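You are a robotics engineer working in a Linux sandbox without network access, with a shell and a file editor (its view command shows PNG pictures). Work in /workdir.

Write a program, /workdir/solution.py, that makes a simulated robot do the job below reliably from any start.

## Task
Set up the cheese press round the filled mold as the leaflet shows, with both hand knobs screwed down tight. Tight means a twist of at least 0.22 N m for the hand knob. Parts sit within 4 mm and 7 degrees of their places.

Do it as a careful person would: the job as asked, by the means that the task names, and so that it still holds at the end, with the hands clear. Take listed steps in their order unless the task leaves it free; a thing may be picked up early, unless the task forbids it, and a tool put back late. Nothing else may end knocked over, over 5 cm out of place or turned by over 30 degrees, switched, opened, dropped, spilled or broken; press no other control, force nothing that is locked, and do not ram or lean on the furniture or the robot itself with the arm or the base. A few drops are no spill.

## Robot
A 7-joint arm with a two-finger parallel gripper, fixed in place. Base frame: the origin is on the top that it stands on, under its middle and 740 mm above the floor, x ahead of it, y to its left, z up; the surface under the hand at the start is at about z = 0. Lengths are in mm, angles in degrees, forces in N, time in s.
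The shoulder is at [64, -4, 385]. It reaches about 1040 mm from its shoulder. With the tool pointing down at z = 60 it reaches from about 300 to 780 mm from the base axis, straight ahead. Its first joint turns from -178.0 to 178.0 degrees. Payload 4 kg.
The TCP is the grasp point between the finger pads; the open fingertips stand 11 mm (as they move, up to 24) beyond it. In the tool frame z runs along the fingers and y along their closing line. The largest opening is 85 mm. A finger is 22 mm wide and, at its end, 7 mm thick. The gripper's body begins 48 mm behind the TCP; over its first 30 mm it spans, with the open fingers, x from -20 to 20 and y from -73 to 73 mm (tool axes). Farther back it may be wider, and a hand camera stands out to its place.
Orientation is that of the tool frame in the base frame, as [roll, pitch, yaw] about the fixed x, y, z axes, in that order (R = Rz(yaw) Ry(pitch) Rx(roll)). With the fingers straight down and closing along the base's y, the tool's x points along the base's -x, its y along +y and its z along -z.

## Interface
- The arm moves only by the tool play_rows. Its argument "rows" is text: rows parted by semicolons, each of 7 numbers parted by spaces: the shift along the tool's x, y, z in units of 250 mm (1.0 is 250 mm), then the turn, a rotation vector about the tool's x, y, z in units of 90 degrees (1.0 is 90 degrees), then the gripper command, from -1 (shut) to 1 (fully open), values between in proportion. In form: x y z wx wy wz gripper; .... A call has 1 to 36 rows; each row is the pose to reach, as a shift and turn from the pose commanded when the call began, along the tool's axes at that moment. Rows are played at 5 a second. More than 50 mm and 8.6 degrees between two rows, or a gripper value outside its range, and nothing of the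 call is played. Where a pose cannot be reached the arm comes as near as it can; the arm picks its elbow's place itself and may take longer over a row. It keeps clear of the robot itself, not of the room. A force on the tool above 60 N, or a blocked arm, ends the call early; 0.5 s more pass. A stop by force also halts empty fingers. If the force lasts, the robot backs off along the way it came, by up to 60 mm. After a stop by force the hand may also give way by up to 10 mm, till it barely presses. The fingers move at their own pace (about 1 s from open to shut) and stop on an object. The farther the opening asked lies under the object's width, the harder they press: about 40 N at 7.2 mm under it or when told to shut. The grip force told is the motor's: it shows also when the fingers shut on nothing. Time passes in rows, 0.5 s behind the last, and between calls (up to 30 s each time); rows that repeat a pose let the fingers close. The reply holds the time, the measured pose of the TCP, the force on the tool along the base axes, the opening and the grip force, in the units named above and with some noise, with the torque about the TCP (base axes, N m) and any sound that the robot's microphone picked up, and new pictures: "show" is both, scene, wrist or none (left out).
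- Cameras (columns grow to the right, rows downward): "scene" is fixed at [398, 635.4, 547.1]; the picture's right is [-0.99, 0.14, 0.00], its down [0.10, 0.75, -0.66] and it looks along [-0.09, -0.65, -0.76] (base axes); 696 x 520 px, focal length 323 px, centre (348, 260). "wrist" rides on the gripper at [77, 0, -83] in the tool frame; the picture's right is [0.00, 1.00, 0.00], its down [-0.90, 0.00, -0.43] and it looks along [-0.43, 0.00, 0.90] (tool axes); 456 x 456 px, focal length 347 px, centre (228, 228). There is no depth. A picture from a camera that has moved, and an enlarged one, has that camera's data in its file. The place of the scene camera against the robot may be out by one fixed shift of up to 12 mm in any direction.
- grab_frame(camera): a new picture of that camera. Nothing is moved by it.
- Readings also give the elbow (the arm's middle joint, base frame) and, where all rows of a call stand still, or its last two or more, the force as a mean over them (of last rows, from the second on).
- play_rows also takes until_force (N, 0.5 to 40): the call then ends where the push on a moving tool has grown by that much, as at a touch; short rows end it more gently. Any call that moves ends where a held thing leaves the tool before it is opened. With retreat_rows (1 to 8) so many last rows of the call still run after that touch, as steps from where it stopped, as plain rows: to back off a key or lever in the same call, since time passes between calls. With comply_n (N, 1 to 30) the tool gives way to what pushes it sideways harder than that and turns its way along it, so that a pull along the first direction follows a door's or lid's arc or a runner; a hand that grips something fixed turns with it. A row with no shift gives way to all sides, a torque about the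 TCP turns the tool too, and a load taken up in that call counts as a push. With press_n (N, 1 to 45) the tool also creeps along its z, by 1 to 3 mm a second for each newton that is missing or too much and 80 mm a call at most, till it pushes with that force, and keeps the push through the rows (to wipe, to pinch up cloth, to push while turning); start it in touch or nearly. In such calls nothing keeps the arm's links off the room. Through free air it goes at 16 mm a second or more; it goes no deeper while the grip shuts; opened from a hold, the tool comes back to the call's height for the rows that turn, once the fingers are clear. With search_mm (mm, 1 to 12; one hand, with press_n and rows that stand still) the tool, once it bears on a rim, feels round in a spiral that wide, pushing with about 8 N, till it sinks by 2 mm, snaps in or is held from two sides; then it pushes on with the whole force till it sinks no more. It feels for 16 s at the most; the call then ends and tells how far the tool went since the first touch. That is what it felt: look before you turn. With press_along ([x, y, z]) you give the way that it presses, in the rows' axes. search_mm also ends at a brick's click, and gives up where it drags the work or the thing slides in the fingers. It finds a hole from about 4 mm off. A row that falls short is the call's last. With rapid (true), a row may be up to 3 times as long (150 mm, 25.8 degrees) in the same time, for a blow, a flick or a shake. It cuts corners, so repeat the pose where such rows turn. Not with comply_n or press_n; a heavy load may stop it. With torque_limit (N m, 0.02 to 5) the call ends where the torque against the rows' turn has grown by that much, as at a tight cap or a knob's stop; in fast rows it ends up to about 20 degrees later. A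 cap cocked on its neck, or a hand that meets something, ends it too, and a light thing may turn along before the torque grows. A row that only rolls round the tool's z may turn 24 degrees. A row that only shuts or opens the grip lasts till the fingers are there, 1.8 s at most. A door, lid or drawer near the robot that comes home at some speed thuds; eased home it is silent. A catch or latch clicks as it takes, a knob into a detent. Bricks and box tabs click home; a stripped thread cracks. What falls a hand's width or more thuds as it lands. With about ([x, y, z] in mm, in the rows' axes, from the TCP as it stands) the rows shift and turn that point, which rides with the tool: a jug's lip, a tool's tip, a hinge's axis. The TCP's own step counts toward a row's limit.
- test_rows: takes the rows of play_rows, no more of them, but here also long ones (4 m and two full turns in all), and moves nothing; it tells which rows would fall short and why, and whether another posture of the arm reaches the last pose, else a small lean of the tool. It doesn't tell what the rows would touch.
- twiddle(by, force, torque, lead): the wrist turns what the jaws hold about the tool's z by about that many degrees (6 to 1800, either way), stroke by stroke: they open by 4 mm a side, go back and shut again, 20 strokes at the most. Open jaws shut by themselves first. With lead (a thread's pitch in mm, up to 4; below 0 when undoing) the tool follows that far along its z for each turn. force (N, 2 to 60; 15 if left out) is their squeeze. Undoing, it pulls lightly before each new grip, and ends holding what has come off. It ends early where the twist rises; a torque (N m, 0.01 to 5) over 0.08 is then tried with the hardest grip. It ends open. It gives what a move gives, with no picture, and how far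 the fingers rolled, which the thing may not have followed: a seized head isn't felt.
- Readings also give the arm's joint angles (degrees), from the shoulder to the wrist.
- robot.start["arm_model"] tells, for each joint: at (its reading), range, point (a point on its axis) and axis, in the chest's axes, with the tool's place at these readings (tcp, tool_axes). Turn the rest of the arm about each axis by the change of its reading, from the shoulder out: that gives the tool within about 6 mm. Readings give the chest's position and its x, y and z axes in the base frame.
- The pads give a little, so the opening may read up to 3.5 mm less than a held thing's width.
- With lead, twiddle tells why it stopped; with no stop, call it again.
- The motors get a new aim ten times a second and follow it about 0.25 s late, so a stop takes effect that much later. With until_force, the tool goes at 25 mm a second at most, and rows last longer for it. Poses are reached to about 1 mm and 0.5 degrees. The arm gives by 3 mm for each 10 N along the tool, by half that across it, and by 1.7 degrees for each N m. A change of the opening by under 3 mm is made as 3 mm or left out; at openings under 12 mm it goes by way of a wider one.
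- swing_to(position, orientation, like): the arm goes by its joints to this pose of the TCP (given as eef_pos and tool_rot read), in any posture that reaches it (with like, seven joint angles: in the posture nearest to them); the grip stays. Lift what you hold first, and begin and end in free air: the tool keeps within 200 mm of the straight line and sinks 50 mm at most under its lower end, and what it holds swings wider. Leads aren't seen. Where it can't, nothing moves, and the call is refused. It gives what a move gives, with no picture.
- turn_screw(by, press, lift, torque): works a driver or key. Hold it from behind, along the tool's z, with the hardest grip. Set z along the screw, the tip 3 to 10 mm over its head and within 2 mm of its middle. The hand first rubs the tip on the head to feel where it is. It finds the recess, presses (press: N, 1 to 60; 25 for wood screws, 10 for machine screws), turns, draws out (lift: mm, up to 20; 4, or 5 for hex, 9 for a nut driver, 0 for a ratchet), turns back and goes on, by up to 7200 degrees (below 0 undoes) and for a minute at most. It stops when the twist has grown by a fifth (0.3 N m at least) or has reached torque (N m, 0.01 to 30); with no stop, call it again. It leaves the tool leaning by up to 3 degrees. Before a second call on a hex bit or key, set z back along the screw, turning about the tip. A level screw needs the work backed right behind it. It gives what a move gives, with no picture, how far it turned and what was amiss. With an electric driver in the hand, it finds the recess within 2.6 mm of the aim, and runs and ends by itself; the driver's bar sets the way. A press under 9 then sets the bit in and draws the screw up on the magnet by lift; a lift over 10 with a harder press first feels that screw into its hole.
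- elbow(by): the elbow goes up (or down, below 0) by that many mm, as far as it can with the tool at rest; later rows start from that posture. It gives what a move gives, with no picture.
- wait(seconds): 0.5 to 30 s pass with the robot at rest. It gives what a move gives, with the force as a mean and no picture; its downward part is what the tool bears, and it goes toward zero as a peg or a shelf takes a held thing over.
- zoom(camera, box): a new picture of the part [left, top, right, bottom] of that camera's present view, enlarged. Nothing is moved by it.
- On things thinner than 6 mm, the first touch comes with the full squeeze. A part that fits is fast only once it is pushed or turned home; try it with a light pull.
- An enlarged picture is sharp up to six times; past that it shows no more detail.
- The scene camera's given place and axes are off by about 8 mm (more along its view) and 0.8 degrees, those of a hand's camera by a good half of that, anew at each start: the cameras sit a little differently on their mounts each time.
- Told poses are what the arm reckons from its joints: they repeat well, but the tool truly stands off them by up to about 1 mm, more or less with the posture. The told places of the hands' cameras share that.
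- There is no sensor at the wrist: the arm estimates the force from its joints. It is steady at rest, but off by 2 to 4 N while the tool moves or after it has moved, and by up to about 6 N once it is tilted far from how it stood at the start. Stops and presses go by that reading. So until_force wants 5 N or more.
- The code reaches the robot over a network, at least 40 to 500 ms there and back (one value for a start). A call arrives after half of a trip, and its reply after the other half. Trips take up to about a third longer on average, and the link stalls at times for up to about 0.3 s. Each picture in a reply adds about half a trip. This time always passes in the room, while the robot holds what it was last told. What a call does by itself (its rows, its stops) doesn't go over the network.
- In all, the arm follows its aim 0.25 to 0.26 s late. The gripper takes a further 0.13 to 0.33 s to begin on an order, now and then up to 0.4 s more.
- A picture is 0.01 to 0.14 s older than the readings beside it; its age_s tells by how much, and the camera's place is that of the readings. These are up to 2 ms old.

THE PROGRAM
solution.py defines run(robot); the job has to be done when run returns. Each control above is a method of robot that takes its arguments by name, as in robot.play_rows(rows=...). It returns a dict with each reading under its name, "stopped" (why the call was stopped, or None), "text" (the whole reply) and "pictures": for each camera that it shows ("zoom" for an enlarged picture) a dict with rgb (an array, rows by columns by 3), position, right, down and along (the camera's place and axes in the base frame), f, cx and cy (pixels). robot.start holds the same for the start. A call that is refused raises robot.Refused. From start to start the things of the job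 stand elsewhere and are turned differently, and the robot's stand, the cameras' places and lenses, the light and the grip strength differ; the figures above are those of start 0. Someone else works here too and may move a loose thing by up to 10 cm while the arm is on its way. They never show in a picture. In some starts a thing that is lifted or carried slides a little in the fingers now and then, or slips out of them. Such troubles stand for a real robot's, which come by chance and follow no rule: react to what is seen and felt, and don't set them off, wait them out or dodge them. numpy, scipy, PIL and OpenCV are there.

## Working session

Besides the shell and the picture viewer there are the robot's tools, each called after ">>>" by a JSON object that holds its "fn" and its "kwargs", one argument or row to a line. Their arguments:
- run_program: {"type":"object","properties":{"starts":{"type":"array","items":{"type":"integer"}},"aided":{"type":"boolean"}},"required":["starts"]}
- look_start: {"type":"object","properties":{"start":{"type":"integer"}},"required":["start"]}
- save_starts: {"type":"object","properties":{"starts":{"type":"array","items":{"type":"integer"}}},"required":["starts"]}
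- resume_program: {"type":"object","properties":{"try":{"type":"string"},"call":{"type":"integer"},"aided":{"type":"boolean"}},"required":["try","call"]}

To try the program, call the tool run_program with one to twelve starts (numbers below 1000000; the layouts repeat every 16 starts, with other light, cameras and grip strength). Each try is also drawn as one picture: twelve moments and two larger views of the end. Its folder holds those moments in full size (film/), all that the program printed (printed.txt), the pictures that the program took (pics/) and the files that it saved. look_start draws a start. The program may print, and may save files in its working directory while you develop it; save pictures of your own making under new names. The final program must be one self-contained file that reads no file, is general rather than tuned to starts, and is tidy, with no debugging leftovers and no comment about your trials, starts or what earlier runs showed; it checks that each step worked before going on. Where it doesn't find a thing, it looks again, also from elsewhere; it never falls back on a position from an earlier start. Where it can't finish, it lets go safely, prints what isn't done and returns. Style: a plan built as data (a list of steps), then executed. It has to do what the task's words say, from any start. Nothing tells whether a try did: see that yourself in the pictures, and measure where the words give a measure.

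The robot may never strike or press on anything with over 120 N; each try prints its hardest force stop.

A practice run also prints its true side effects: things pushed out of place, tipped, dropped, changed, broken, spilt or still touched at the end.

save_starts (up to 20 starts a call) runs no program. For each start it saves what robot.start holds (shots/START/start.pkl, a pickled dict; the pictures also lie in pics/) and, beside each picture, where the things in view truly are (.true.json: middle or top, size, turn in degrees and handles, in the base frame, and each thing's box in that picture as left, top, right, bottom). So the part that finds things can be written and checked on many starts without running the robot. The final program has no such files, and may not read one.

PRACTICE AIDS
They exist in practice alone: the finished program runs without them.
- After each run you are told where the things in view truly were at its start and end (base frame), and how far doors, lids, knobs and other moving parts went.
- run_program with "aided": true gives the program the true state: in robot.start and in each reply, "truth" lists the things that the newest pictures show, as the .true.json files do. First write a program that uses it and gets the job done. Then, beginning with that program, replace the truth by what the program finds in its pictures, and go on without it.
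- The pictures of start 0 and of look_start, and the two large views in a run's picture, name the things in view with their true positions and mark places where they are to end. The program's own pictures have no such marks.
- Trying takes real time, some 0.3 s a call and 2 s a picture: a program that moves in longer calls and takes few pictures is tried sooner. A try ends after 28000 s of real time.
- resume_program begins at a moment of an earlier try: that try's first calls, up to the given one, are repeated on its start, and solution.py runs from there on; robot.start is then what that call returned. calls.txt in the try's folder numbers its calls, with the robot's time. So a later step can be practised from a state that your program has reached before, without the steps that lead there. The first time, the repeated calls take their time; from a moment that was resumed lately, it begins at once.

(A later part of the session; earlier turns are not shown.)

```bash
cd /workdir/dev && cat src/d_arm.py
```

```text
# ---------------------------------------------------------------- the arm

WIDE = 85.0                     # the largest opening
FINGER_HALF_WIDTH = 11.0
MOST_ROWS, ROW_TURN = 36, 7.5
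MOST_SWIVEL = 135.0             # of the camera's side away from straight out
PLATE = (vec(10.0, 40.0, 87.0), vec(106.0, 172.0, 15.0))    # the stand: middle, half sizes
POSTS = ((0.0, 0.0, 80.0, 0.0, 80.0), (60.0, 0.0, 50.0, 100.0, 430.0),
         (-55.0, 172.0, 30.0, 100.0, 1200.0))               # x, y, radius, bottom, top


def fingertip(opening):
    """How far the fingertips stand beyond the TCP."""
    return np.interp(opening, [0, 20, 40, 60, 72, 85], [24.0, 24.2, 22.6, 18.9, 15.8, 11.0])


def hand_balls(opening):
    """Balls (x, y, z, radius) in the tool frame that fill the gripper, camera and wrist."""
    half, tip = opening / 2, fingertip(opening)
    finger = [(x, half + 3.5, tip - 3.5, 3.5) for x in (-7.5, 0, 7.5)]
    finger += [(x, half + 7, tip - z, 7) for x in (-5, 5) for z in (12, 22, 32)]
    finger += [(x, y, z, 14) for x in (-7, 7) for y, z in
               ((half + 14, tip - 48), (half / 2 + 37, tip - 70), (half / 4 + 49, tip - 92))]
    finger += [(0, 20, -70, 22), (55, 25, -175, 25)]
    body = [(0, 0, z, 44) for z in (-112, -140, -170, -205, -240, -275, -310)]
    body += [(80, 0, -101, 25), (50, 0, -118, 13), (-42, 0, -97, 25)]
    return np.concatenate([finger, np.array(finger) * [1, -1, 1, 1], body])


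def cover_hand(view, opening, margin):
    """Leaves the fingers and their links out of a picture of the hand camera."""
    half, tip = opening / 2, fingertip(opening)
    finger = np.concatenate([corners([-11, 11], [half, half + 7], [tip]),
                             corners([-11, 11], [half, half + 14], [tip - 7, tip - 40])])
    links = np.concatenate([corners([-19, 19], [half, half + 30], [tip - 36]),
                            corners([-20, 20], [0, 73], [-50, -70])])
    for side in ([1, 1, 1], [1, -1, 1]):
        view.cover(apply(view.tool, finger * side), margin)
        view.cover_dark(apply(view.tool, links * side), margin)


def thing_balls(kind):
    """Balls in a thing's frame that mark its outer edges."""
    if kind.half_length:
        points = corners(np.linspace(-1, 1, 13) * (kind.half_length - 9), [-9, 9], [9])
        return np.column_stack([points, np.full(len(points), 9.0)])
    ring = spokes(int(8 + kind.radius / 2.5)) * (kind.radius - 5)
    points = np.concatenate([ring + [0, 0, z] for z in (5, kind.body[1] - 5)])
    return np.column_stack([points, np.full(len(points), 5.0)])


def moved_balls(pose, balls):
    points = apply(pose, balls[:, :3])
    return np.concatenate([points, np.broadcast_to(balls[:, 3:], points.shape[:-1] + (1,))], -1)


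class Arm:
    """Moves the robot and keeps its latest readings."""

    def __init__(self, robot):
        self.robot = robot
        self.opening = WIDE
        self.read(robot.start)
        self.aim = self.pose    # the pose last commanded
        model = robot.start["arm_model"]
        joints = np.array(model["point"]) + robot.start["chest position"]
        self.shoulder = vec(*joints[0, :2], joints[1, 2])
        self.upper_arm, self.forearm = np.linalg.norm(joints[[3, 5]] - joints[[1, 3]], axis=1)
        self.hand_length = np.linalg.norm(np.subtract(model["tcp"], model["point"][5]))
        self.told_mount = inverse(self.pose) @ camera_pose(robot.start["pictures"]["wrist"])

    def read(self, reply):
        self.pose = shift(reply["eef_pos"])
        self.pose[:3, :3] = Rotation.from_euler("xyz", reply["tool_rot"], degrees=True).as_matrix()
        self.width = reply["gripper_width"]
        self.joints = reply["joint angles"]
        self.elbow = np.array(reply["elbow"])
        self.force = np.array(reply["contact_force"])
        return reply

    def elbow_and_wrist(self, poses):
        wrist = origin(poses) - self.hand_length * poses[..., :3, 2]
        distance = np.linalg.norm(wrist - self.shoulder, axis=-1, keepdims=True)
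        out = unit(wrist - self.shoulder)
        along = (self.upper_arm ** 2 - self.forearm ** 2 + distance ** 2) / (2 * distance)
        rise = np.sqrt(np.maximum(self.upper_arm ** 2 - along ** 2, 0))
        return self.shoulder + along * out + rise * unit(UP - out * out[..., 2:]), wrist

    def reaches(self, poses, spare=0.0):
        """Whether the arm gets to poses with its elbow up, with some millimetres to spare."""
        elbow, wrist = self.elbow_and_wrist(poses)
        out = wrist - self.shoulder
        distance = np.linalg.norm(out, axis=-1)
        return ((distance > 252 + spare) & (distance < self.upper_arm + self.forearm - 2 - spare)
                & (np.hypot(out[..., 0], out[..., 1]) > 140) & (np.abs(bearing(out)) < 115)
                & (angle_between(wrist - elbow, poses[..., :3, 2]) < 112))

    def forearm_balls(self, poses):
        elbow, wrist = self.elbow_and_wrist(poses)
        points = wrist[..., None, :] + np.linspace(0.1, 0.9, 9)[:, None] * (elbow - wrist)[..., None, :]
        return np.concatenate([points, np.full(points.shape[:-1] + (1,), 42.0)], -1)

    def polar(self, pose):
        """Radius, bearing, height, swivel and the lean's two parts: routes are straight in these."""
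        out = origin(pose) - self.shoulder
        upright = righting(-pose[:3, 2])
        swivel = wrap(bearing((upright @ pose)[:3, 0]) - bearing(out))
        lean = turn(vec(z=-bearing(out)))[:3, :3] @ -rotation_vector(upright)
        return np.array([np.hypot(*out[:2]), bearing(out), pose[2, 3], swivel, *lean[:2]])

    def polar_now(self):
        """As polar, with the swivel counted the way that the last joint is wound."""
        now = self.polar(self.aim)
        wound = self.joints[6] + self.joints[4] * np.cos(np.radians(self.joints[5]))
        now[3] = wound + wrap(now[3] - wound)
        return now

    def from_polar(self, p):
        return (shift(self.shoulder * [1, 1, 0]) @ turn(vec(z=p[..., 1])) @ shift(vec(p[..., 0], 0, p[..., 2]))
                @ turn(vec(p[..., 4], p[..., 5])) @ stance(p[..., 3]))

    def rows(self, poses):
        steps = inverse(self.aim) @ np.asarray(poses)
        turns = rotation_vector(steps)
        for before, now in zip(turns, turns[1:]):
            if np.linalg.norm(now - before) > 180:
                now -= 360 * unit(now)
        grip = np.full((len(steps), 1), 2 * self.opening / WIDE - 1)
        numbers = np.hstack([origin(steps) / 250, turns / 90, grip])
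        return "; ".join(" ".join(f"{n:.5f}" for n in row) for row in numbers)

    def can_follow(self, poses):
        picks = np.unique(np.linspace(0, len(poses) - 1, MOST_ROWS).round().astype(int))
        return "every row is in reach" in self.robot.test_rows(rows=self.rows(poses[picks]))["text"]

    def call(self, name, **arguments):
        """A control that ends at a pose of its own choosing."""
        reply = self.read(getattr(self.robot, name)(**arguments))
        self.aim = self.pose
        return reply

    def play(self, poses, **options):
        """One call. Gives whether it got to its last pose."""
        before = self.aim
        reply = self.call("play_rows", rows=self.rows(poses), **options)
        miss = np.linalg.norm(origin(self.pose) - origin(poses[-1]))
        if not reply["stopped"] and miss < 1.5:
            far = np.linalg.norm(origin(before) - origin(poses[-1])) > 20
            self.aim = blend(poses[-1], self.pose, 0.2 * far)
        return not reply["stopped"] and miss < 6

    def follow(self, poses, pace):
        """Goes through closely spaced poses, at most pace mm a row, easing in, out and round corners."""
        while len(poses):
            rows, poses = paced(np.concatenate([[self.aim], poses]), pace)
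            if not self.play(rows):
                return False
        return True

    def line(self, goal, pace=30.0):
        return self.follow(goal[None], pace)

    def arrive(self, goal):
        """As line, and takes out the sideways error that the joints' friction leaves."""
        self.line(goal)
        for _ in range(2):
            error = (origin(goal) - origin(self.pose)) * [1, 1, 0]
            if np.linalg.norm(error) > 0.45:
                self.line(shift(0.7 * error - 0.5 * UP) @ self.aim)

    def feel(self, goal, force, pace=5.0, **options):
        """Goes straight towards a pose till it touches something. Gives whether it got there."""
        count = int(np.clip(np.ceil(np.linalg.norm(origin(goal) - origin(self.aim)) / pace), 1, MOST_ROWS))
        return self.play(blend(self.aim, goal, np.arange(1, count + 1) / count), until_force=force, **options)

    def raised(self, height):
        return shift(height * UP) @ self.aim

    def backed(self, distance):
        return self.aim @ shift([0, 0, -distance])

    def grip(self, opening):
        self.opening = float(np.clip(opening, 0, WIDE))
        self.play([self.aim] * 2)

    def raise_elbow(self):
        """Brings the elbow back up where it has swung out to one side."""
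        for least in (8, 70, 70):
            gap = self.elbow_and_wrist(self.pose)[0] - self.elbow
            if np.linalg.norm(gap) > 80 and gap[2] > least:
                self.call("elbow", by=float(gap[2]))
                note("elbow raised", gap, self.elbow_and_wrist(self.pose)[0] - self.elbow, self.joints)

    def wound_up(self):
        """Whether a strong lean has turned the wrist over, or is about to."""
        roll, bend = self.joints[4:6]
        return abs(roll) > (45 if bend < -25 else 100)

    def swing(self, pose):
        """Goes to a pose by the joints, with the elbow up and the wrist bent inwards. Gives whether it did."""
        angles = Rotation.from_matrix(pose[:3, :3]).as_euler("xyz", degrees=True)
        like = [float(bearing(origin(pose) - self.shoulder)), 15, 0, 95, 0, 50, 0]
        try:
            self.call("swing_to", position=origin(pose).tolist(), orientation=angles.tolist(), like=like)
        except self.robot.Refused:
            return False
        return not self.wound_up()

    def swivel_to(self, swivel):
        """Rolls the hand about its own axis till the camera is on a given side."""
        rolls = np.linspace(0, self.polar_now()[3] - swivel, 40)[1:]
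        if abs(rolls[-1]) > 20:
            self.follow(self.aim @ turn(vec(z=rolls)), 30.0)


def blend(first, second, shares):
    """Poses on the straight way between two poses."""
    step = inverse(first) @ second
    shares = np.asarray(shares)[..., None]
    turns = rotation_vector(step)
    return first @ shift(shares * origin(step)) @ turn(shares * turns)


def paced(poses, pace):
    """One call's rows along a way, and the poses of the way that are left after them."""
    steps = inverse(poses[:-1]) @ poses[1:]
    moves = np.diff(origin(poses), axis=0)
    lengths = np.linalg.norm(moves, axis=1)
    effort = np.maximum(lengths / pace, np.linalg.norm(rotation_vector(steps), axis=1) / ROW_TURN) + 1e-6
    bends = angle_between(moves[:-1], moves[1:]) * (np.minimum(lengths[:-1], lengths[1:]) > 1)
    ends = np.concatenate([[0], np.cumsum(np.column_stack([effort, np.append(bends / 75, 0)]))])
    total = min(ends[-1], MOST_ROWS - 4)
    count = int(np.ceil(total)) + (2 if total > 0.5 else 0)
    speeds = np.minimum(1, 0.4 * np.minimum(np.arange(count) + 1, count - np.arange(count)))
    marks = np.interp(np.cumsum(speeds) / speeds.sum() * total, ends, np.arange(len(ends)) // 2
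                      + np.arange(len(ends)) % 2)
    index = np.minimum(marks.astype(int), len(steps) - 1)
    rows = blend(poses[index], poses[index + 1], marks - index)
    return np.concatenate([rows, rows[-1:]]), poses[index[-1] + 1:] if total < ends[-1] else poses[:0]
```

```bash
cd /workdir/dev && cat src/e_room.py && sed -n 1,300p src/f_work.py
```

```text
# ---------------------------------------------------------------- the room

RELIEF = 200.0                  # half the side of the map of the press's heights


def box_distance(points, middle, half):
    beyond = np.abs(points - middle) - half
    return np.linalg.norm(np.maximum(beyond, 0), axis=-1) + np.minimum(beyond.max(-1), 0)


def post_distance(points, x, y, radius, low, high):
    side = np.hypot(points[..., 0] - x, points[..., 1] - y) - radius
    end = np.abs(points[..., 2] - (low + high) / 2) - (high - low) / 2
    return np.hypot(np.maximum(side, 0), np.maximum(end, 0)) + np.minimum(np.maximum(side, end), 0)


def thing_distance(points, thing):
    kind, local = thing.kind, apply(inverse(thing.pose), points)
    if kind.half_length:
        return box_distance(local, vec(z=kind.height / 2), vec(kind.half_length, kind.radius, kind.height / 2))
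    if kind is FOLLOWER:
        return np.minimum(post_distance(local, 0, 0, kind.radius, *kind.body),
                          post_distance(local, 0, 0, kind.grip_width / 2, 0, kind.height))
    return post_distance(local, 0, 0, kind.radius, 0, kind.height)


def overlap(first, second):
    """Whether two things would stand in each other's way."""
    return any(thing_distance(apply(a.pose, hull_points(a.kind) * [0.7, 0.7, 0.5]), b).min() < 0
               for a, b in ((first, second), (second, first))) or np.linalg.norm(first.middle - second.middle) < 12


def stand_distance(points):
    return np.min([box_distance(points, *PLATE)] + [post_distance(points, *p) for p in POSTS], 0)


class Room:
    """What is known of the table: where things are, and what the arm must keep clear of."""

    def __init__(self):
        self.board = None       # x along the rods, y towards the wall
        self.table = None       # the board's pose at the start
        self.leaflet = None     # at the middle of its foot, y towards its back
        self.wall = None        # its y in the table's frame
        self.loose = []
        self.fitted = []

    def distance(self, points, but=(), stand=True):
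        """From each point to the nearest thing other than the table."""
        shape, points = points.shape[:-1], points.reshape(-1, 3)
        nearest = stand_distance(points) if stand else np.full(len(points), 1000.0)
        if self.board is not None:
            local = apply(inverse(self.board), points)
            posts = [(x, 0, ROD_RADIUS + 1, 0, ROD_TOP) for x in (-ROD_OFFSET, ROD_OFFSET)]
            nearest = np.min([nearest] + [post_distance(local, *p) for p in posts], 0)
        if self.wall is not None:
            nearest = np.minimum(nearest, self.wall - apply(inverse(self.table), points)[:, 1])
        if self.leaflet is not None:
            local = apply(inverse(self.leaflet), points)
            half = vec(LEAFLET_WIDTH, LEAFLET_DEPTH, LEAFLET_HEIGHT) / 2
            face = local @ turn([-LEAFLET_LEAN, 0, 0])[:3, 1]
            nearest = np.minimum(nearest, np.maximum(box_distance(local, half * [0, 1, 1], half + 4), -face - 4))
        low = points[:, 2] < ROD_TOP + 90
        for thing in self.things():
            if thing not in but:
                near = low & (np.abs(points[:, :2] - thing.middle[:2]).max(1) < 260)
                nearest[near] = np.minimum(nearest[near], thing_distance(points[near], thing))
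        return nearest.reshape(shape)

    def clearance(self, balls, but=(), stand=True):
        return (self.distance(balls[..., :3], but, stand) - balls[..., 3]).min(-1)

    def things(self):
        return self.loose + self.fitted + ([] if self.board is None else [Thing(BOARD, self.board)])

    def stand_hulls(self):
        hulls = [PLATE[0] + PLATE[1] * corners(*[[-1, 1]] * 3)]
        for x, y, radius, low, high in POSTS:
            hulls.append(np.concatenate([spokes(12) * radius + [x, y, z] for z in np.linspace(low, high, 12)]))
        return hulls

    def rod_hulls(self):
        return [apply(self.board, np.concatenate([spokes(8) * 5.5 + [x, 0, z] for z in (BOARD_TOP, ROD_TOP)]))
                for x in (-ROD_OFFSET, ROD_OFFSET)]

    def backdrop_hulls(self):
        hulls = []
        if self.leaflet is not None:
            lean = LEAFLET_HEIGHT * np.tan(np.radians(LEAFLET_LEAN))
            side = vec(0, [0, lean, LEAFLET_DEPTH], [0, LEAFLET_HEIGHT, 0])
            hulls.append(apply(self.leaflet, np.concatenate([side + [s * LEAFLET_WIDTH / 2, 0, 0] for s in (-1, 1)])))
        return hulls

    def press_hulls(self):
        things = self.fitted + [Thing(BOARD, self.board)]
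        return self.rod_hulls() + [apply(t.pose, hull_points(t.kind)) for t in things]

    def relief(self):
        """The height of the press as far as it is built, on a map of millimetres round its middle."""
        cells = origin(self.board) + vec(*np.meshgrid(*[span(RELIEF, 1)] * 2))
        top = np.zeros(cells.shape[:2], np.float32)
        for thing in [Thing(BOARD, self.board)] + self.fitted:
            kind, foot = thing.kind, thing.pose[2, 3]
            cells[..., 2] = foot + 9
            depth = -thing_distance(cells, thing)
            top[depth > 0] = foot + kind.body[1]
            top[(depth > 3) & (kind.hollow > 0)] = foot + kind.hollow
        return cv2.dilate(top, np.ones((9, 9), np.uint8))

    def rests(self, kind, place, radius):
        """How a thing may lie on the press, or lean on it, near a place: poses, each with its offsets."""
        relief, rests = self.relief(), []
        offsets = vec(*grid(*[span(radius, min(6.0, kind.radius / 3))] * 2))
        cells = (offsets + place - origin(self.board))[:, None, :2] + RELIEF
        balls = np.concatenate([thing_balls(kind) * [scale, scale, 1, 1] for scale in (1.0, 0.6)])
        leans = vec(*grid(span(30 * (kind.radius > 30), 6), span(30 * (not kind.tilts), 6)))
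        for tilt in (0, *kind.tilts):
            poses = turn(leans) @ resting(kind, vec(), 0.0, tilt)
            middles = apply(poses, vec(z=[kind.height / 2]))[..., 2]
            for heading in rest_headings(kind, tilt)[0]:
                turned = turn(vec(z=heading)) @ poses
                lifts = np.array([(sample(relief, cells + b[:, :2]) - b[:, 2] + b[:, 3]).max(1)
                                  for b in moved_balls(turned, balls)])
                lowest = np.where(lifts[len(leans) // 2] > 8, (lifts + middles).argmin(0), -1)
                rests += [(shift(place * [1, 1, 0]) @ turned[k], offsets[lowest == k] + vec(z=lifts[k, lowest == k]))
                          for k in np.unique(lowest[lowest >= 0])]
        return rests

    def rods_bare_from(self):
        """For each rod, the height above which nothing sits on it."""
        bare = {}
        for x in (-ROD_OFFSET, ROD_OFFSET):
            tops = [t.pose[2, 3] + t.kind.height + 0.8 * t.kind.radius for t in self.fitted
                    if np.hypot(*(t.middle - apply(self.board, vec([x]))[0])[:2]) < 10]
            if max(tops, default=0) < ROD_TOP + 10:
                bare[x] = max(tops, default=0)
        return bare


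def routes(arm, room, goal, balls, margin, floor=0.0):
    """Ways to a pose for the given balls in the tool frame: up, across above everything, and down."""
    start, end = arm.polar_now(), arm.polar(goal)
    level = max(start[2], end[2])
    first, last = (np.array([np.clip(p[0], 380, 560), p[1], level, np.clip(p[3], -90, 90), *p[4:]])
                   for p in (start, end))
    upright = [1, 1, 1, 1, 0, 0]
    for vias in ([], [last], [first], [first, last], [first * upright, last * upright]):
        stops = [start, *vias, end]
        way = np.concatenate([[start]] + [
            np.linspace(a, b, 2 + int(np.max(np.abs(b - a) / [18, 1100 / max(a[0], b[0]), 60, 7, 3, 3])))[1:]
            for a, b in zip(stops, stops[1:])])
        heights = np.arange(min(start[2], end[2]), 470, 12.0)
        trials = np.repeat(way[:, None], len(heights), 1)
        trials[..., 2] = heights
        poses = arm.from_polar(trials)
        body = moved_balls(poses, balls)
        blocked = ((room.clearance(body) < margin) | ((body[..., 2] - body[..., 3]).min(-1) < floor)
                   | (room.clearance(arm.forearm_balls(poses), stand=False) < 6) & arm.reaches(poses))
        need = np.where(blocked, heights + 12, heights[0]).max(1)
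        need[[0, -1]] = np.maximum(need[[0, -1]], [start[2], end[2]])
        gone = np.append(0, np.cumsum(np.linalg.norm(np.diff(origin(poses[:, 0]), axis=0), axis=1) + 2))
        way[:, 2] = (need - 1.2 * np.abs(gone[:, None] - gone)).max(1)
        poses = np.concatenate([arm.from_polar(way), [goal]])
        if need.max() < heights[-1] and arm.reaches(poses[1:]).all():
            yield poses


# ---------------------------------------------------------------- the plan

SLACK = 2.5


@dataclass(frozen=True)
class Step:
    action: str                 # the Worker's method that does it
    words: str
    kind: Kind = None
    place: float = 0.0          # along the line of the rods
    entry: float = 0.0          # height of the part's foot from which it is lowered by touch
    seat: float = 0.0           # height of its foot where it comes to rest
    past: float = 6.0           # how far below that height the seat is felt for
    slack: float = SLACK        # how far above it the foot may seem to stay


RODS = (("first", -ROD_OFFSET), ("second", ROD_OFFSET))
THREAD_START, THREAD_END, THREAD_PITCH = 215.0, 208.0, 1.25     # the heights are of a knob's foot
PLAN = [
    Step("find_press", "press base found"),
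    Step("survey", "parts found"),
    Step("add_part", "whey pan between the pins", PAN, 0.0, 60.0, 33.0, slack=22.0),
    Step("add_part", "filled mold in the pan", MOLD, 0.0, 53.0, 37.0),
    Step("add_part", "follower on the curd", FOLLOWER, 0.0, 114.0, 87.0),
    Step("add_part", "pusher block on the follower", PUSHER, 0.0, 125.0, 99.0),
    Step("add_part", "pressure bar over both rods", BAR, 0.0, ROD_TOP, 145.0),
    *(Step("add_part", f"spring on the {n} rod", SPRING, x, ROD_TOP, 163.0, past=-1.0) for n, x in RODS),
    *(Step("add_part", f"thrust collar on the {n} rod", COLLAR, x, ROD_TOP, 197.0, past=-1.0) for n, x in RODS),
    *(Step("add_knob", f"hand knob screwed onto the {n} rod", KNOB, x, ROD_TOP, THREAD_START) for n, x in RODS),
    Step("tighten", "both hand knobs tight"),
    Step("stand_clear", "hand clear of the press"),
]
PARTS = [step.kind for step in PLAN if step.kind]

# Where to look for things, in the table's frame.
LOOKOUTS = ((-320, 40), (320, 80), (0, -220), (0, 260), (-470, -220), (470, -220), (-470, 260), (560, 60))
HOVER = 70.0                    # between the look at a part and the grip on it
BAR_GRIP = 20.0                 # off the bar's middle, so that one of its holes is in view
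TURNING_LEANS = (-56, 44)       # the hand's leans between which a fallen part is turned
WOUND_BACK = 60.0               # the swivel from which a knob is turned, far from the wrist's limit
TIGHT = 0.34                    # N m
CREEP = 0.65                    # how far the hand gives way outwards as it sets a part down
TOLERANCE = 3.6                 # of a fitted part's place
TRIES = 10


@dataclass
class Grip:
    """One way, or an array of ways, to take a thing from the table."""
    tool: np.ndarray
    thing: np.ndarray
    next_tilt: np.ndarray       # in which it can be put down from this grip, towards the camera's side
    square: np.ndarray          # it can be fitted from this grip
    cost: np.ndarray

    def pick(self, k):
        return Grip(*(np.broadcast_to(a, self.cost.shape + np.shape(a)[len(self.cost.shape):])[k]
                      for a in vars(self).values()))


def upright_grips(thing):
    kind = thing.kind
    headings = np.arange(0, 360, 180.0 if kind is BAR else 60.0 if kind is PAN else 7.5)
    sides = ([BAR_GRIP, 0, -45, 45] if kind is BAR else
             [-kind.grip_offset, kind.grip_offset] if kind.grip_offset else [0])
    headings, leans, sides = grid(headings, span(64, 4), sides)
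    things = thing.pose @ turn(vec(z=headings))
    bite = (kind.height - kind.grip_floor) / 2
    height = kind.grip_floor + np.maximum(bite, fingertip_drop(bite, leans))
    aside = vec(sides, 0, height) if kind is BAR else vec(0, sides, height)
    tools = things @ shift(aside) @ stance(0 * leans, leans) @ shift([0, 0, bite - fingertip(kind.grip_width)])
    square = (leans == 0) & ((sides == BAR_GRIP) | (kind is not BAR))
    return Grip(tools, things, 0 * leans, square, 100 * ~square + 2 * np.abs(leans))


def turning_grips(thing):
    """Grips across a fallen thing; the cheap ones let the hand turn it towards upright."""
    kind, bite = thing.kind, 6.0
    turns, leans, signs = grid(np.arange(0, 360, 15.0 if thing.tilt == 180 else 180.0), span(56, 4), [1, -1])
    if kind is KNOB and thing.tilt < 180:
        signs = np.where(turns == 0, 1, -1)
    floor = max(thing.bottom, 0.0)
    things = shift(floor * UP) @ resting(kind, thing.middle, thing.heading + turns, signs * thing.tilt)
    centres = apply(things, vec(z=[np.mean(kind.body)]))[:, 0]
    centres[:, 2] = np.maximum(centres[:, 2], floor + 1.5 + fingertip_drop(bite, leans))
    tools = shift(centres) @ stance(thing.heading + turns, leans) @ shift([0, 0, bite - fingertip(kind.grip_width)])
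    tilts = signs * (90 if thing.tilt == 180 else 0)
    ends = leans + tilts - signs * thing.tilt
    turned = (TURNING_LEANS[0] <= ends) & (ends <= TURNING_LEANS[1])
    strain = np.abs(leans - np.mean(TURNING_LEANS)) + turned * np.abs(ends - np.mean(TURNING_LEANS)) * 1.5
    return Grip(tools, things, np.where(turned, tilts, signs * thing.tilt), np.zeros(len(tools), bool),
                np.where(turned, 0.5 * strain, 200 + strain))


def fingertip_drop(bite, leans):
    """How far a leaning finger's lowest corner lies under the point that it grips."""
    return bite * np.cos(np.radians(leans)) + FINGER_HALF_WIDTH * np.abs(np.sin(np.radians(leans)))


class Worker:
    def __init__(self, robot):
        self.robot = robot
        self.arm = Arm(robot)
        self.room = Room()
        self.mount = np.eye(4)  # the hand camera's true pose in its told one
        self.held = None        # with its pose in the tool frame
        self.grip = None        # by which it was taken
        self.misfits = 0        # the failed tries with that grip
        self.retakes = 0        # how often the part of the present step was taken out again
        self.overviews = []
        self.last_place = None  # of the part in hand or in mind
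        self.tumbled = set()    # the kinds of which a part may have fallen over

    # ------------------------------------------------------------ looking and travelling

    def look(self, fingers_margin=4):
        picture = self.robot.grab_frame(camera="wrist")["pictures"]["wrist"]
        view = View(picture, self.mount)
        view.tool = camera_pose(picture) @ inverse(self.arm.told_mount)
        onto_readings = shift(origin(self.arm.pose) - origin(view.tool))
        view.tool, view.camera = onto_readings @ view.tool, onto_readings @ view.camera
        cover_hand(view, self.arm.width, fingers_margin)
        return view

    def look_past_hand(self):
        """A picture without the hand and what it holds."""
        view = self.look()
        if self.held:
            view.cover(apply(view.tool @ self.held.pose, hull_points(self.held.kind)))
        return view

    def table_only(self, view):
        """Leaves only the table and the loose things in a picture."""
        for hull in self.room.stand_hulls() + self.room.backdrop_hulls() + self.room.press_hulls():
            view.cover(hull)
        return view

    def look_for(self, kind):
        """A picture without the rods, the stand and such things of a kind as are fitted already."""
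        view = self.look()
        twins = [apply(t.pose, hull_points(kind)) for t in self.room.fitted if t.kind is kind]
        for hull in self.room.stand_hulls() + self.room.backdrop_hulls() + self.room.rod_hulls() + twins:
            view.cover(hull)
        return view

    def balls(self):
        balls = [hand_balls(self.arm.width), hand_balls(self.arm.opening)]
        if self.held:
            return np.concatenate([balls[0], moved_balls(self.held.pose, thing_balls(self.held.kind))])
        return np.concatenate(balls)

    def floor(self):
        """How high to stay on the way: above all loose things, wherever they may be moved to."""
        if self.room.leaflet is None:
            return LEAFLET_HEIGHT + 20
        return max([t.kind.height for t in self.room.loose], default=0) + 25

    def travel(self, goal):
        """Goes to a pose. Gives False, without moving, where there is no way."""
        for margin in (18.0, 8.0):
            for way in routes(self.arm, self.room, goal, self.balls(), margin, self.floor()):
                if self.arm.can_follow(way):
                    if not self.arm.follow(way, 30.0 if self.held else 42.0):
                        raise Setback("the way was cut short")
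                    return True
        return False

    def unwind(self):
        """Swings the arm back to its usual posture, high above the table and with the wrist nearly straight."""
        arm = self.arm
        for radius, lean in ((560, -40), (520, -25), (430, 0)):
            _, heading, _, swivel, _, _ = arm.polar_now()
            high, unwound = (arm.from_polar(np.array([radius, heading, 380, s, 0, lean])) for s in (swivel, 0))
            self.travel(high)
            note("unwinding", arm.joints, arm.pose[2, 3])
            if arm.pose[2, 3] > 360 and arm.swing(unwound):
                note("unwound", arm.joints)
                return

    def travel_to_any(self, goals, costs, tries=6):
        """Goes to the cheapest of some poses that it can get to, and gives that one's index."""
        if self.arm.wound_up() and (self.misfits or not self.held):
            self.unwind()
        for k in np.argsort(costs)[:tries]:
            if np.isfinite(costs[k]) and self.travel(goals[k]):
                return k
        raise Setback("found no way there")

    def swivels(self, poses):
        wrist = self.arm.elbow_and_wrist(poses)[1]
        return wrap(bearing(poses[..., :3, 0]) - bearing(wrist - self.arm.shoulder))

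    def room_for(self, poses, balls, but=(), spare=0.0):
        """The clearance at each pose; minus infinity where the arm can't take the pose."""
        clearance = np.full(len(poses), -np.inf)
        able = self.arm.reaches(poses, spare) & (np.abs(self.swivels(poses)) < MOST_SWIVEL)
        if able.any():
            clearance[able] = np.minimum(self.room.clearance(moved_balls(poses[able], balls), but),
                                         self.room.clearance(self.arm.forearm_balls(poses[able]), but, False))
        return clearance

    def aim_at(self, point, distance, swivel=0.0, lean=-20.0, past_things=False):
        """Brings a point into the middle of the hand camera's view."""
        headings, leans, distances = grid(span(180, 15)[1:], np.arange(-55, 40, 10.0),
                                          distance * np.array([0.8, 1.0, 1.2]))
        poses = stance(headings, leans)
        camera = poses @ self.arm.told_mount
        eyes = point - distances[:, None] * camera[:, :3, 2]
        poses = shift(eyes - origin(camera)) @ poses
        sight = point + np.linspace(0.05, 1, 30)[:, None] * (eyes - point)[:, None]
        good = ((self.room_for(poses, self.balls(), spare=10) > 25) & (camera[:, 2, 2] < -0.65)
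                & (poses[:, 2, 3] > self.floor() + 30) & (poses[:, 2, 3] < 440))
        gaps = self.room.distance(sight[:, 6:]) if past_things else stand_distance(sight)
        costs = (np.abs(leans - lean) + 0.2 * np.abs(self.swivels(poses) - swivel)
                 + 60 * np.abs(distances / distance - 1) + 60 * (gaps.min(1) < 15))
        self.travel_to_any(poses, np.where(good, costs, np.inf))

    # ------------------------------------------------------------ finding the press and the parts

    def guesses_at_press(self):
        """Places where the press may be: as the scene camera shows it, then all round."""
        view = View(self.robot.grab_frame(camera="scene")["pictures"]["scene"])
        for thing in sightings(view, BOARD, 0.35)[:2]:
            yield thing.middle
        for heading in (0, 45, -45, 90, -90):
            yield apply(turn([0, 0, heading]), vec([460.0]))[0]

    def find_press(self, step=None):
        for guess in self.guesses_at_press():
            self.aim_at(guess, 470.0)
            found = sightings(self.look(25), BOARD, 0.55)
            if found:
                pose = found[0].pose
                self.room.board = pose @ turn([0, 0, 180 * (origin(inverse(pose))[1] > 0)])
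                if self.calibrate():
                    return
        raise Setback("the press base was not found")

    def calibrate(self):
        """Finds the camera's place on its mount together with the press, from several sides."""
        views = []
        for swivel, lean in ((-110, -25), (-40, -5), (40, -15), (110, -25)):
            self.aim_at(origin(self.room.board) + [0, 0, 60], 410.0, swivel, lean)
            views.append(self.look(20))
        board, spread = self.room.board, (15, 15, 0.7, 0, 0, 3)
        for edges_of, reaches, colour in ((press_outline({}), (24, 24, 16, 10, 6), "wood"),
                                          (press_outline({}), (5, 3, 2), None),
                                          (press_outline(self.room.rods_bare_from()), (5, 4, 3, 2, 2), None)):
            board[2, 3] = 0
            board, change, share = fit(views, edges_of, board, board, spread, reaches,
                                       (5, 5, 6, 0.5, 0.5, 0.5), colour)
            self.mount = self.mount @ change
            for view in views:
                view.camera = view.camera @ change
        self.room.board = self.room.table = board
        self.overviews = views
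        return share > 0.6

    def follow_press(self):
        """Finds the press anew after it has been shifted, and with it all that is fitted to it."""
        room, views = self.room, []
        for swivel in (-60, 60):
            self.aim_at(origin(room.board) + [0, 0, 60], 450.0, swivel, -15)
            views.append(self.look_past_hand())
        found = max((match_on_table(view, BOARD, origin(room.board), 120) for view in views), key=lambda t: t.score)
        board = found.pose @ turn([0, 0, 180 * (found.pose[:3, 0] @ room.board[:3, 0] < 0)])
        board[2, 3] = room.board[2, 3]
        for bare, reaches in (({}, (8, 5, 3)), (room.rods_bare_from(), (4, 3, 2))):
            board, _, share = fit(views, press_outline(bare), board, board, (4, 4, 0.1, 0, 0, 2), reaches)
        note("followed press", found.score, share, origin(inverse(room.board) @ board), rotation_vector(inverse(room.board) @ board))
        if share > 0.4:
            for thing in room.fitted:
                thing.pose = board @ inverse(room.board) @ thing.pose
            room.board = board

    def still_loose(self, kind):
        """How many things of a kind must be lying on the table."""
        away = self.room.fitted + [self.held] * bool(self.held)
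        return PARTS.count(kind) - sum(t.kind is kind for t in away)

    def missing(self, kind):
        return sum(t.kind is kind for t in self.room.loose) < self.still_loose(kind)

    def take_stock(self, views, sure=()):
        """Brings the list of loose things up to date with some pictures."""
        kinds = [kind for kind in dict.fromkeys(PARTS) if self.still_loose(kind) > 0]
        things = [verified(views, t) for view in views for kind in kinds
                  for t in sightings(view, kind, tilts=kind.tilts * (kind in self.tumbled))]
        things = [t for t in things if t.score > 0.5]
        things += [t for t in self.room.loose if not any(shows_gone(view, t) for view in views)]
        kept = list(sure)
        for thing in sorted(things, key=lambda t: -t.score):
            apart = not any(overlap(thing, t) for t in kept)
            if apart and sum(t.kind is thing.kind for t in kept) < self.still_loose(thing.kind):
                kept.append(thing)
        self.room.loose = kept

    def lookout(self, spot):
        return apply(self.room.table, vec([spot[0]], [spot[1]]))[0]
```

```bash
cd /workdir/dev && sed -n 301,780p src/f_work.py
```

```text
    def survey(self, step=None):
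        """Finds the wall, the leaflet and the parts."""
        room = self.room
        self.last_place = origin(room.board)
        for count, spot in enumerate(LOOKOUTS):
            try:
                self.aim_at(self.lookout(spot), 540.0)
            except Setback:
                continue
            self.overviews.append(self.look())
            if count == 0:
                continue
            room.wall = find_wall(self.overviews, room.table)
            score, leaflet = find_leaflet(self.overviews, room.table)
            if score > 0.45:
                room.leaflet = leaflet
                room.loose = []
                self.take_stock([self.table_only(view) for view in self.overviews])
                if len(room.loose) == len(PARTS):
                    return
        if room.leaflet is None:
            raise Setback("the leaflet was not found")

    def search(self, kind):
        """Looks for a part round the place where it was last, on the press and all over the table."""
        room = self.room
        near, press = self.last_place * [1, 1, 0], origin(room.board) + 40 * UP
        spots = sorted((self.lookout(s) for s in LOOKOUTS), key=lambda p: np.linalg.norm(p - near))
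        for swivel in (0, 100, -100):
            stops = [(near, 400.0, swivel)] + [(press, 380.0, swivel + s) for s in (-50, 50) if kind in self.tumbled]
            for point, distance, side in stops + [(p, 500.0, swivel) for p in spots]:
                try:
                    self.aim_at(point, distance, side, past_things=point is not press)
                except Setback:
                    continue
                view = self.look_for(kind)
                strays = matches_on_press([view], kind, room.rests(kind, press, 180.0)) if point is press else []
                self.take_stock([self.table_only(view)])
                if self.missing(kind) and strays and likeliest(strays).score > 0.5:
                    room.loose.append(likeliest(strays))
                if not self.missing(kind):
                    return
            self.tumbled.add(kind)
        if not any(t.kind is kind for t in room.loose):
            raise Setback(f"no {kind.name} was found")

    def examine(self, thing):
        """Finds from two sides how a part lies, unless it can only be standing on the table."""
        kind, views = thing.kind, []
        rests = self.room.rests(kind, thing.middle, 36.0)
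        if not (rests or kind.tilts):
            return
        for swivel in (75, -75):
            self.aim_at(thing.middle, 235.0 + max(kind.radius, kind.half_length), swivel, 5.0, past_things=True)
            views.append(self.look_for(kind))
        found = matches_on_table(views, kind, thing.middle) + matches_on_press(views, kind, rests)
        self.note_place(thing, likeliest(found), self.table_only(views[-1]))

    def note_place(self, thing, seen, view):
        """Takes over what a close look has shown of a part and its neighbours."""
        self.room.loose.remove(thing)
        if seen.score < 0.4:
            self.take_stock([view])
            raise self.mishap(thing, f"the {thing.kind.name} is not where it was")
        thing.pose, thing.score = seen.pose, 1.0
        self.take_stock([view], [thing])

    def mishap(self, thing, words):
        self.last_place = thing.middle
        self.tumbled.add(thing.kind)
        return Setback(words)

    # ------------------------------------------------------------ picking up

    def grips(self, thing):
        """The ways to grip a thing, with an infinite cost where there is no room."""
        grips = turning_grips(thing) if thing.tilt else upright_grips(thing)
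        tools, balls = grips.tool, hand_balls(min(thing.kind.grip_width + 20, WIDE))
        clearance = np.min([self.room_for(tools @ shift([0, 0, -back]), balls, [thing]) - margin
                            for back, margin in ((0, 0), (HOVER / 2, 0), (HOVER, 6))], 0)
        body = moved_balls(tools, balls)
        above_table = (body[..., 2] - body[..., 3] - 4 * (balls[:, 2] < -20)).min(1) > 0
        good = (clearance > 2) & above_table & self.arm.reaches(shift(30 * UP) @ tools)
        for rise in np.arange(30, 180, 30):
            good[good] = self.room.clearance(body[good] + [0, 0, rise, 0], [thing], stand=False) > 2
        costs = (grips.cost + 0.1 * np.abs(self.swivels(tools)) - 3 * np.clip(clearance, 0, 16)
                 + 12 * ~self.arm.reaches(tools, 8))
        grips.cost = np.where(good, costs, np.inf)
        return grips

    def measure(self, thing):
        """A close look at a part on the table."""
        kind, view = thing.kind, self.look_for(thing.kind)
        if thing.standing:
            match = match_on_table(self.table_only(view), kind, thing.middle, max(20.0, kind.half_length))
            seen = Thing(kind, fit_on_table([view], match, 2.5).pose, match.score)
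        else:                   # it was examined just now, and one view tells less
            seen = Thing(kind, thing.pose, 1.0 - shows_gone(view, thing))
        note("measured", thing.kind.name, seen.score, seen.middle - thing.middle)
        if kind is PAN:
            seen.pose = towards_lug(view, seen)
        self.note_place(thing, seen, self.table_only(view))

    def hover_over(self, thing):
        """Goes to where the fingers point at a part, and measures it there. Gives the grip."""
        for count in range(5):
            grips = self.grips(thing)
            hovers = grips.tool @ shift([0, 0, -HOVER])
            errors = inverse(self.arm.pose) @ hovers
            here = (np.linalg.norm(origin(errors), axis=1) < 12) & (np.abs(rotation_vector(errors)).max(1) < 6)
            costs = grips.cost - 15 * here
            k = np.argmin(costs)
            if count and here[k] and np.isfinite(costs[k]):
                self.arm.line(hovers[k])
                return grips.pick(k)
            self.travel_to_any(hovers, costs)
            self.measure(thing)
        raise Setback(f"found no grip on the {thing.kind.name}")

    def reach_for(self, thing):
        """Brings the open fingers round a part. Gives the grip."""
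        arm, kind = self.arm, thing.kind
        arm.opening = min(kind.grip_width + 20, WIDE)
        grip = self.hover_over(thing)
        hover = arm.aim
        arrived = arm.feel(grip.tool, 9.0)
        view = self.look()
        seen = fit_on_table([view], Thing(kind, grip.thing), 1.2)
        note("before closing", arrived, seen.score, colour_share(view, seen), origin(seen.pose) - origin(grip.thing))
        if seen.score < 0.3:    # its edges may be lost in the hand's shadow
            seen.pose = grip.thing
        if not arrived or colour_share(view, seen) < (0.7 if seen.score < 0.3 else 0.3):
            arm.line(hover)
            raise self.mishap(thing, f"the {kind.name} is not between the fingers")
        goal = seen.pose @ inverse(grip.thing) @ grip.tool
        if np.linalg.norm(origin(goal) - origin(arm.pose)) > 1:
            arm.line(goal)
        grip.thing = seen.pose
        return grip

    def holds(self, kind):
        return max(kind.grip_width - 5, 1.0) < self.arm.width < kind.grip_width + 3

    def pick_up(self, thing):
        """Grips a part and lifts it a little."""
        arm, kind = self.arm, thing.kind
        self.grip = self.reach_for(thing)
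        arm.grip(0)
        note("gripped", kind.name, arm.width, self.grip.square, self.grip.next_tilt)
        if not self.holds(kind):
            arm.grip(kind.grip_width + 20)
            arm.line(arm.backed(HOVER))
            raise self.mishap(thing, f"the fingers did not shut on the {kind.name}")
        relative = inverse(arm.pose) @ self.grip.thing
        relative[1, 3] = np.sign(relative[1, 3]) * kind.grip_offset
        self.room.loose.remove(thing)
        self.held, self.misfits = Thing(kind, relative), 0
        lifts = np.concatenate([vec(z=[25.0])] + [spokes(12) * r + 25 * UP for r in (10, 20, 35, 50)])
        poses = shift(lifts) @ arm.aim
        above = apply(poses, moved_balls(relative, thing_balls(kind))[:, :3]) * [1, 1, 0] + PLATE[0] * UP
        free = (box_distance(above, *PLATE).min(1) > 18) & (self.room_for(poses, self.balls()) > 2)
        if not arm.line(poses[np.argmax(free)], 10.0):
            raise Setback(f"the {kind.name} did not come up")

    def fetch(self, kind):
        """Gets a part into a square grip, setting it upright or in an easier place first if need be."""
        for _ in range(6):
            if not self.held:
                if self.missing(kind):
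                    self.search(kind)
                thing = next(t for t in self.room.loose if t.kind is kind)
                if kind in self.tumbled:
                    self.examine(thing)
                self.pick_up(thing)
            if self.grip.square and self.misfits < 2:
                return
            self.set_aside()
        raise Setback(f"found no square grip on the {kind.name}")

    # ------------------------------------------------------------ putting down

    def check_grip(self, view):
        """Finds how the part sits in the fingers now. Too little of the pan is in view for that."""
        kind = self.held.kind
        seen = Thing(kind, view.tool @ self.held.pose, 1.0) if kind is PAN else find_in_fingers(view, self.held)
        note("in hand", kind.name, seen.score, origin(inverse(view.tool) @ seen.pose) - origin(self.held.pose), rotation_vector(inverse(view.tool) @ seen.pose @ inverse(self.held.pose)))
        if seen.score < 0.2 or not self.holds(kind):
            raise Setback(f"the {kind.name} is not seen in the fingers")
        self.held.pose = inverse(view.tool) @ seen.pose
        view.cover(apply(seen.pose, hull_points(kind)))

    def check_press(self, view):
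        """Brings the press's pose up to date with a picture from close by. Gives whether it is there."""
        board = self.room.board
        pose, _, share = fit([view], press_outline(self.room.rods_bare_from()), board, board,
                             (0.5, 0.5, 0.1, 0, 0, 0.1), (4, 3, 2))
        note("press", share, origin(inverse(board) @ pose), rotation_vector(inverse(board) @ pose))
        if share > 0.35:
            self.room.board = pose
        return share > 0.35

    def let_go(self, back=HOVER):
        arm, kind = self.arm, self.held.kind
        thing = Thing(kind, arm.pose @ self.held.pose, 1.0)
        self.held = None
        arm.grip(kind.grip_width + 14)
        arm.line(arm.backed(back), 20.0)
        return thing

    def free_spots(self, kind):
        """The best places near the hand for putting a part down."""
        arm, room = self.arm, self.room
        spots = apply(room.table, vec(*grid(span(520, 40), span(280, 40))))
        size = max(kind.half_length, kind.radius)
        radii = np.linalg.norm((spots - arm.shoulder)[:, :2], axis=1)
        space = np.minimum(room.distance(spots + 10 * UP), room.distance(spots + 90 * UP)) - size
        costs = np.linalg.norm(spots - origin(arm.pose), axis=1) - 5 * np.minimum(space, 80)
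        good = np.flatnonzero((space > 25) & (radii > 300 + size) & (radii < 680 - size))
        return spots[good[np.argsort(costs[good])][:30]]

    def set_aside(self):
        """Puts the held part down on a free spot where it can be gripped better."""
        arm, kind, tilt = self.arm, self.held.kind, self.grip.next_tilt
        spots = self.free_spots(kind)
        which, headings = grid(np.arange(len(spots)), np.arange(0, 360, 15.0))
        targets = resting(kind, spots[which], headings, tilt)
        poses = targets @ inverse(self.held.pose)
        clearance = np.min([self.room_for(p, self.balls(), spare=10) for p in
                            (poses, shift(40 * UP) @ poses, poses @ shift([0, 0, -HOVER]))], 0)
        costs = np.where(clearance > 20, 3 * which + 0.3 * np.abs(self.swivels(poses)), np.inf)
        if tilt:
            for k in np.argsort(costs)[:60]:
                costs[k] -= 300 * (self.grips(Thing(kind, resting(kind, spots[which[k]], headings[k] + 180 * (tilt < 0),
                                                                  abs(tilt)))).cost.min() < 100)
        k = self.travel_to_any(shift(40 * UP) @ poses, costs)
        if self.misfits < 3:
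            self.check_grip(self.look())
        goal = targets[k] @ inverse(self.held.pose)
        arm.line(shift(30 * UP) @ goal)
        arm.feel(shift(-6 * UP) @ goal, 7.0, 2.5)
        thing = self.let_go()
        thing.pose = resting(kind, thing.middle, bearing(thing.pose[:3, 2]) if tilt else thing.heading, abs(tilt))
        self.room.loose.insert(0, thing)

    def bring_over(self, step):
        """Carries the held part to just above its place. Gives that place's pose at table height."""
        arm, room, kind = self.arm, self.room, step.kind
        headings = np.arange(0, 360, 180.0 if kind is BAR else 60.0 if kind is PAN else 15.0)
        places = shift([step.place, 0, 0]) @ turn(vec(z=headings))
        poses = room.board @ places @ inverse(self.held.pose)
        aside = [0, 0, 0] if step.entry < ROD_TOP else [0, 34, 0] if kind is BAR else [-kind.radius - 2, 0, 0]
        hovers = shift((step.entry + 30) * UP) @ poses @ shift(aside)
        balls = hand_balls(kind.grip_width + 14)
        clearance = np.min([self.room_for(p, balls[balls[:, 2] < -20], spare=5) for p in
                            (hovers, shift(step.seat * UP) @ poses, shift((step.seat + HOVER) * UP) @ poses)], 0)
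        costs = 0.2 * np.abs(self.swivels(hovers) - WOUND_BACK * (kind is KNOB)) - np.clip(clearance, 0, 35)
        k = self.travel_to_any(hovers, np.where(clearance > 4, costs, np.inf))
        view = self.look()
        self.check_grip(view)
        if not self.check_press(view):
            self.follow_press()
            raise Setback("the press is not where it was")
        place = room.board @ places[k]
        if kind in (MOLD, FOLLOWER, PUSHER):
            place[:2, 3] += 0.5 * (room.fitted[-1].pose - place)[:2, 3]
        if step.entry < ROD_TOP:
            place[:2, 3] -= CREEP * unit((origin(place) - arm.shoulder)[:2])
        return place

    def foot(self):
        """The height of the held part's foot above the table."""
        return (self.arm.pose @ self.held.pose)[2, 3] - self.room.board[2, 3]

    def lower_onto(self, step, place):
        """Lowers the held part at its place, feeling round where it catches. Gives whether it got down."""
        arm = self.arm
        tool = place @ inverse(self.held.pose)
        down = step.seat + (SLACK if self.retakes else step.slack)
        arm.line(shift((step.entry + 14) * UP) @ tool)
        arm.arrive(shift((step.entry + 4) * UP) @ tool)
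        note("lined up", origin(arm.pose) - origin(tool) - (step.entry + 4) * UP, arm.force)
        for _ in range(3):
            arm.feel(arm.raised(step.seat - step.past - self.foot()), 7.0, 3.0)
            caught = self.foot()
            note("lowered", caught, (origin(arm.pose) - origin(tool))[:2], arm.force)
            if caught < down or not self.holds(step.kind):
                break
            arm.call("play_rows", rows=arm.rows([arm.aim] * 2), press_n=9, search_mm=4)
            note("searched", self.foot(), (origin(arm.pose) - origin(tool))[:2])
            if not down < self.foot() < caught - 3:
                break
            arm.line(arm.raised(4))
        return self.foot() < down and self.holds(step.kind)

    def lift_off(self, step):
        """Draws the held part up out of the press, gently. Gives whether it came free."""
        arm = self.arm
        arm.line(arm.raised(4))
        arm.feel(arm.raised(step.entry + 20 - self.foot()), 9.0, 3.0)
        note("lifted off", self.foot(), arm.force)
        if self.foot() < step.entry + 5:
            arm.line(arm.raised(-3))
        return self.foot() > step.entry + 2

    def inspect(self, step, thing):
        """Looks at a part that was just let go. Gives it as seen, and whether it sits at its place."""
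        room, kind = self.room, step.kind
        view = self.look()
        self.check_press(view)
        if kind is FOLLOWER:
            view.keep_only(apply(room.fitted[-1].pose, spokes(32) * 45.5 + MOLD.height * UP))
        place = origin(room.board @ shift([step.place, 0, step.seat]))
        poses = shift([[*origin(thing.pose)[:2], place[2]], place]) @ turn(vec(z=thing.heading))
        seen = max((fit_thing([view], Thing(kind, pose), pose, (1, 1, 0.3, 0.3, 0.3, 1.0 * (kind is BAR)), 2.0)
                    for pose in poses), key=lambda t: t.score)
        error = np.linalg.norm(origin(seen.pose) - place)
        note("placed", seen.score, colour_share(view, seen), origin(seen.pose) - place, origin(seen.pose) - origin(poses[0]), angle_between(seen.pose[:3, 2], UP))
        return seen, seen.score > 0.3 and colour_share(view, seen) > 0.4 and error < TOLERANCE

    def add_part(self, step):
        arm, kind = self.arm, step.kind
        self.fetch(kind)
        seated = self.lower_onto(step, self.bring_over(step))
        if not seated and self.holds(kind) and self.lift_off(step):
            raise Setback(f"the {kind.name} did not go down to its place")
        held, tool = self.held, arm.pose
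        seen, in_place = self.inspect(step, self.let_go())
        if in_place or seated and self.retakes == 2:
            self.room.fitted.append(seen)
            return
        self.retakes += 1
        arm.feel(tool, 9.0)
        arm.grip(0)
        self.held = held
        self.lift_off(step)
        raise Setback(f"the {kind.name} does not sit at its place")

    # ------------------------------------------------------------ the knobs

    def hand_height(self, knob):
        return knob.pose[2, 3] + KNOB.grip_floor + fingertip(KNOB.grip_width)

    def screw(self, knob, distance):
        """Screws down the knob between the open fingers. Gives whether it came tight, and after how far."""
        arm, done = self.arm, 0.0
        for _ in range(6):
            arm.swivel_to(WOUND_BACK)
            upright = righting(-arm.aim[:3, 2]) @ arm.aim
            goal = shift([*origin(knob.pose)[:2], self.hand_height(knob)] - origin(upright)) @ upright
            if np.linalg.norm(origin(goal) - origin(arm.pose)) > 0.8:
                arm.line(goal)
            degrees = np.clip((distance - done) / THREAD_PITCH * 360, 30, 720)
            reply = arm.call("twiddle", by=float(degrees), force=20, torque=TIGHT, lead=THREAD_PITCH)
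            advance = abs(reply["fingers rolled"]) / 360 * THREAD_PITCH
            done += advance
            knob.pose[2, 3] -= advance
            note("twiddle", reply["fingers rolled"], knob.pose[2, 3], reply["stopped"], origin(arm.pose) - origin(knob.pose))
            if reply["stopped"] or done > distance - 0.2:
                break
        return "twist" in (reply["stopped"] or ""), done

    def leave_knob(self):
        self.arm.grip(KNOB.grip_width + 20)
        self.arm.line(self.arm.backed(HOVER))
        self.arm.raise_elbow()

    def start_thread(self):
        """Turns the held knob on its rod under a light push. Gives the angle, or 0 if a pull lifts it off."""
        arm = self.arm
        axis = shift(origin(arm.pose @ self.held.pose))
        rolls = np.linspace(0, 160, 23)[1:]
        arm.call("play_rows", rows=arm.rows(axis @ turn(vec(z=-rolls)) @ inverse(axis) @ arm.aim), press_n=6)
        before = self.foot()
        note("started", rolls[-1], before, arm.force, arm.joints)
        arm.feel(arm.raised(6), 8.0, 1.5)
        note("pulled", self.foot(), arm.force)
        return rolls[-1] * (self.foot() < before + 1.2)

    def add_knob(self, step):
        arm = self.arm
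        self.fetch(KNOB)
        seated = self.lower_onto(step, self.bring_over(step))
        if not self.holds(KNOB):
            raise Setback("the hand knob has left the fingers")
        turned = self.start_thread() if seated and self.foot() > step.seat - 4.5 else 0.0
        if not turned and self.lift_off(step):
            raise Setback("the hand knob did not take the thread")
        knob = Thing(KNOB, self.room.board @ shift([step.place, 0, THREAD_START - turned / 360 * THREAD_PITCH]))
        self.held = None
        self.room.fitted.append(knob)
        arm.grip(KNOB.grip_width + 20)
        self.screw(knob, knob.pose[2, 3] - THREAD_END - 1.0)
        self.leave_knob()

    def take_knob(self, knob):
        """Brings the open fingers round a knob on its rod."""
        arm = self.arm
        arm.opening = KNOB.grip_width + 20
        poses = shift([*origin(knob.pose)[:2], self.hand_height(knob)]) @ stance(np.arange(0, 360, 15.0))
        hovers = shift(HOVER * UP) @ poses
        free = self.room_for(hovers, self.balls(), spare=5) > 10
        k = self.travel_to_any(hovers, np.where(free, np.abs(self.swivels(poses) - WOUND_BACK), np.inf))
        view = self.look()
        seen = fit_thing([view], knob, knob.pose, (0.3, 0.3, 3, 0, 0, 0), 2.0)
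        note("knob", seen.score, origin(seen.pose) - origin(knob.pose))
        if seen.score < 0.35:
            self.follow_press()
            raise Setback("the hand knob is not where it was")
        if not arm.feel(poses[k], 9.0):
            raise Setback("the fingers did not get round the hand knob")

    def tighten(self, step):
        """Screws the knobs down in turn, so that the bar stays level, till both are tight."""
        knobs = [t for t in self.room.fitted if t.kind is KNOB]
        was_tight = False
        for count in range(12):
            knob = knobs[(count + 1) % 2]
            self.take_knob(knob)
            tight, advance = self.screw(knob, 1.25 * THREAD_PITCH)
            self.leave_knob()
            if tight and was_tight and advance < 0.06 * THREAD_PITCH:
                return
            was_tight = tight
        raise Setback("the hand knobs did not come tight")

    def stand_clear(self, step=None):
        """Puts down whatever is in the hand, and brings the hand up."""
        arm = self.arm
        if self.held:
            try:
                self.grip.next_tilt, self.misfits = 0, TRIES
                self.set_aside()
            except Setback:
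                for _ in range(3):
                    if not arm.feel(arm.raised(-170), 7.0):
                        break
                self.let_go()
        arm.feel(arm.raised(60), 12.0)

    # ------------------------------------------------------------ setbacks

    def recover(self):
        """Takes stock of the hand after a setback and brings it up clear."""
        arm = self.arm
        arm.call("wait", seconds=1.0)
        self.misfits += 1
        if self.held and not self.holds(self.held.kind):
            self.last_place = origin(arm.pose @ self.held.pose)
            self.tumbled.add(self.held.kind)
            note("LOST", self.held.kind.name, origin(arm.pose @ self.held.pose))
            arm.grip(self.held.kind.grip_width + 14)
            self.held = None
        for _ in range(4):
            if self.room.clearance(moved_balls(arm.pose, self.balls())) > 10 or not arm.feel(arm.raised(30), 10.0):
                break
        arm.raise_elbow()

    def carry_out(self, step):
        """Does a step, with fresh tries after setbacks. Gives whether it is done."""
        fitted, self.retakes = len(self.room.fitted), 0
        for _ in range(TRIES):
            with suppress(Setback, self.robot.Refused):
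                if len(self.room.fitted) == fitted:
                    getattr(self, step.action)(step)
                return True
            with suppress(self.robot.Refused):
                self.recover()
        return False


def run(robot):
    worker = Worker(robot)
    for index, step in enumerate(PLAN):
        note("STEP", step.words)
        if not worker.carry_out(step):
            worker.carry_out(PLAN[-1])
            print("Not done: " + "; ".join(s.words for s in PLAN[index:-1] or PLAN[-1:]) + ".")
            return
    print("The cheese press is set up and both hand knobs are tight.")
```

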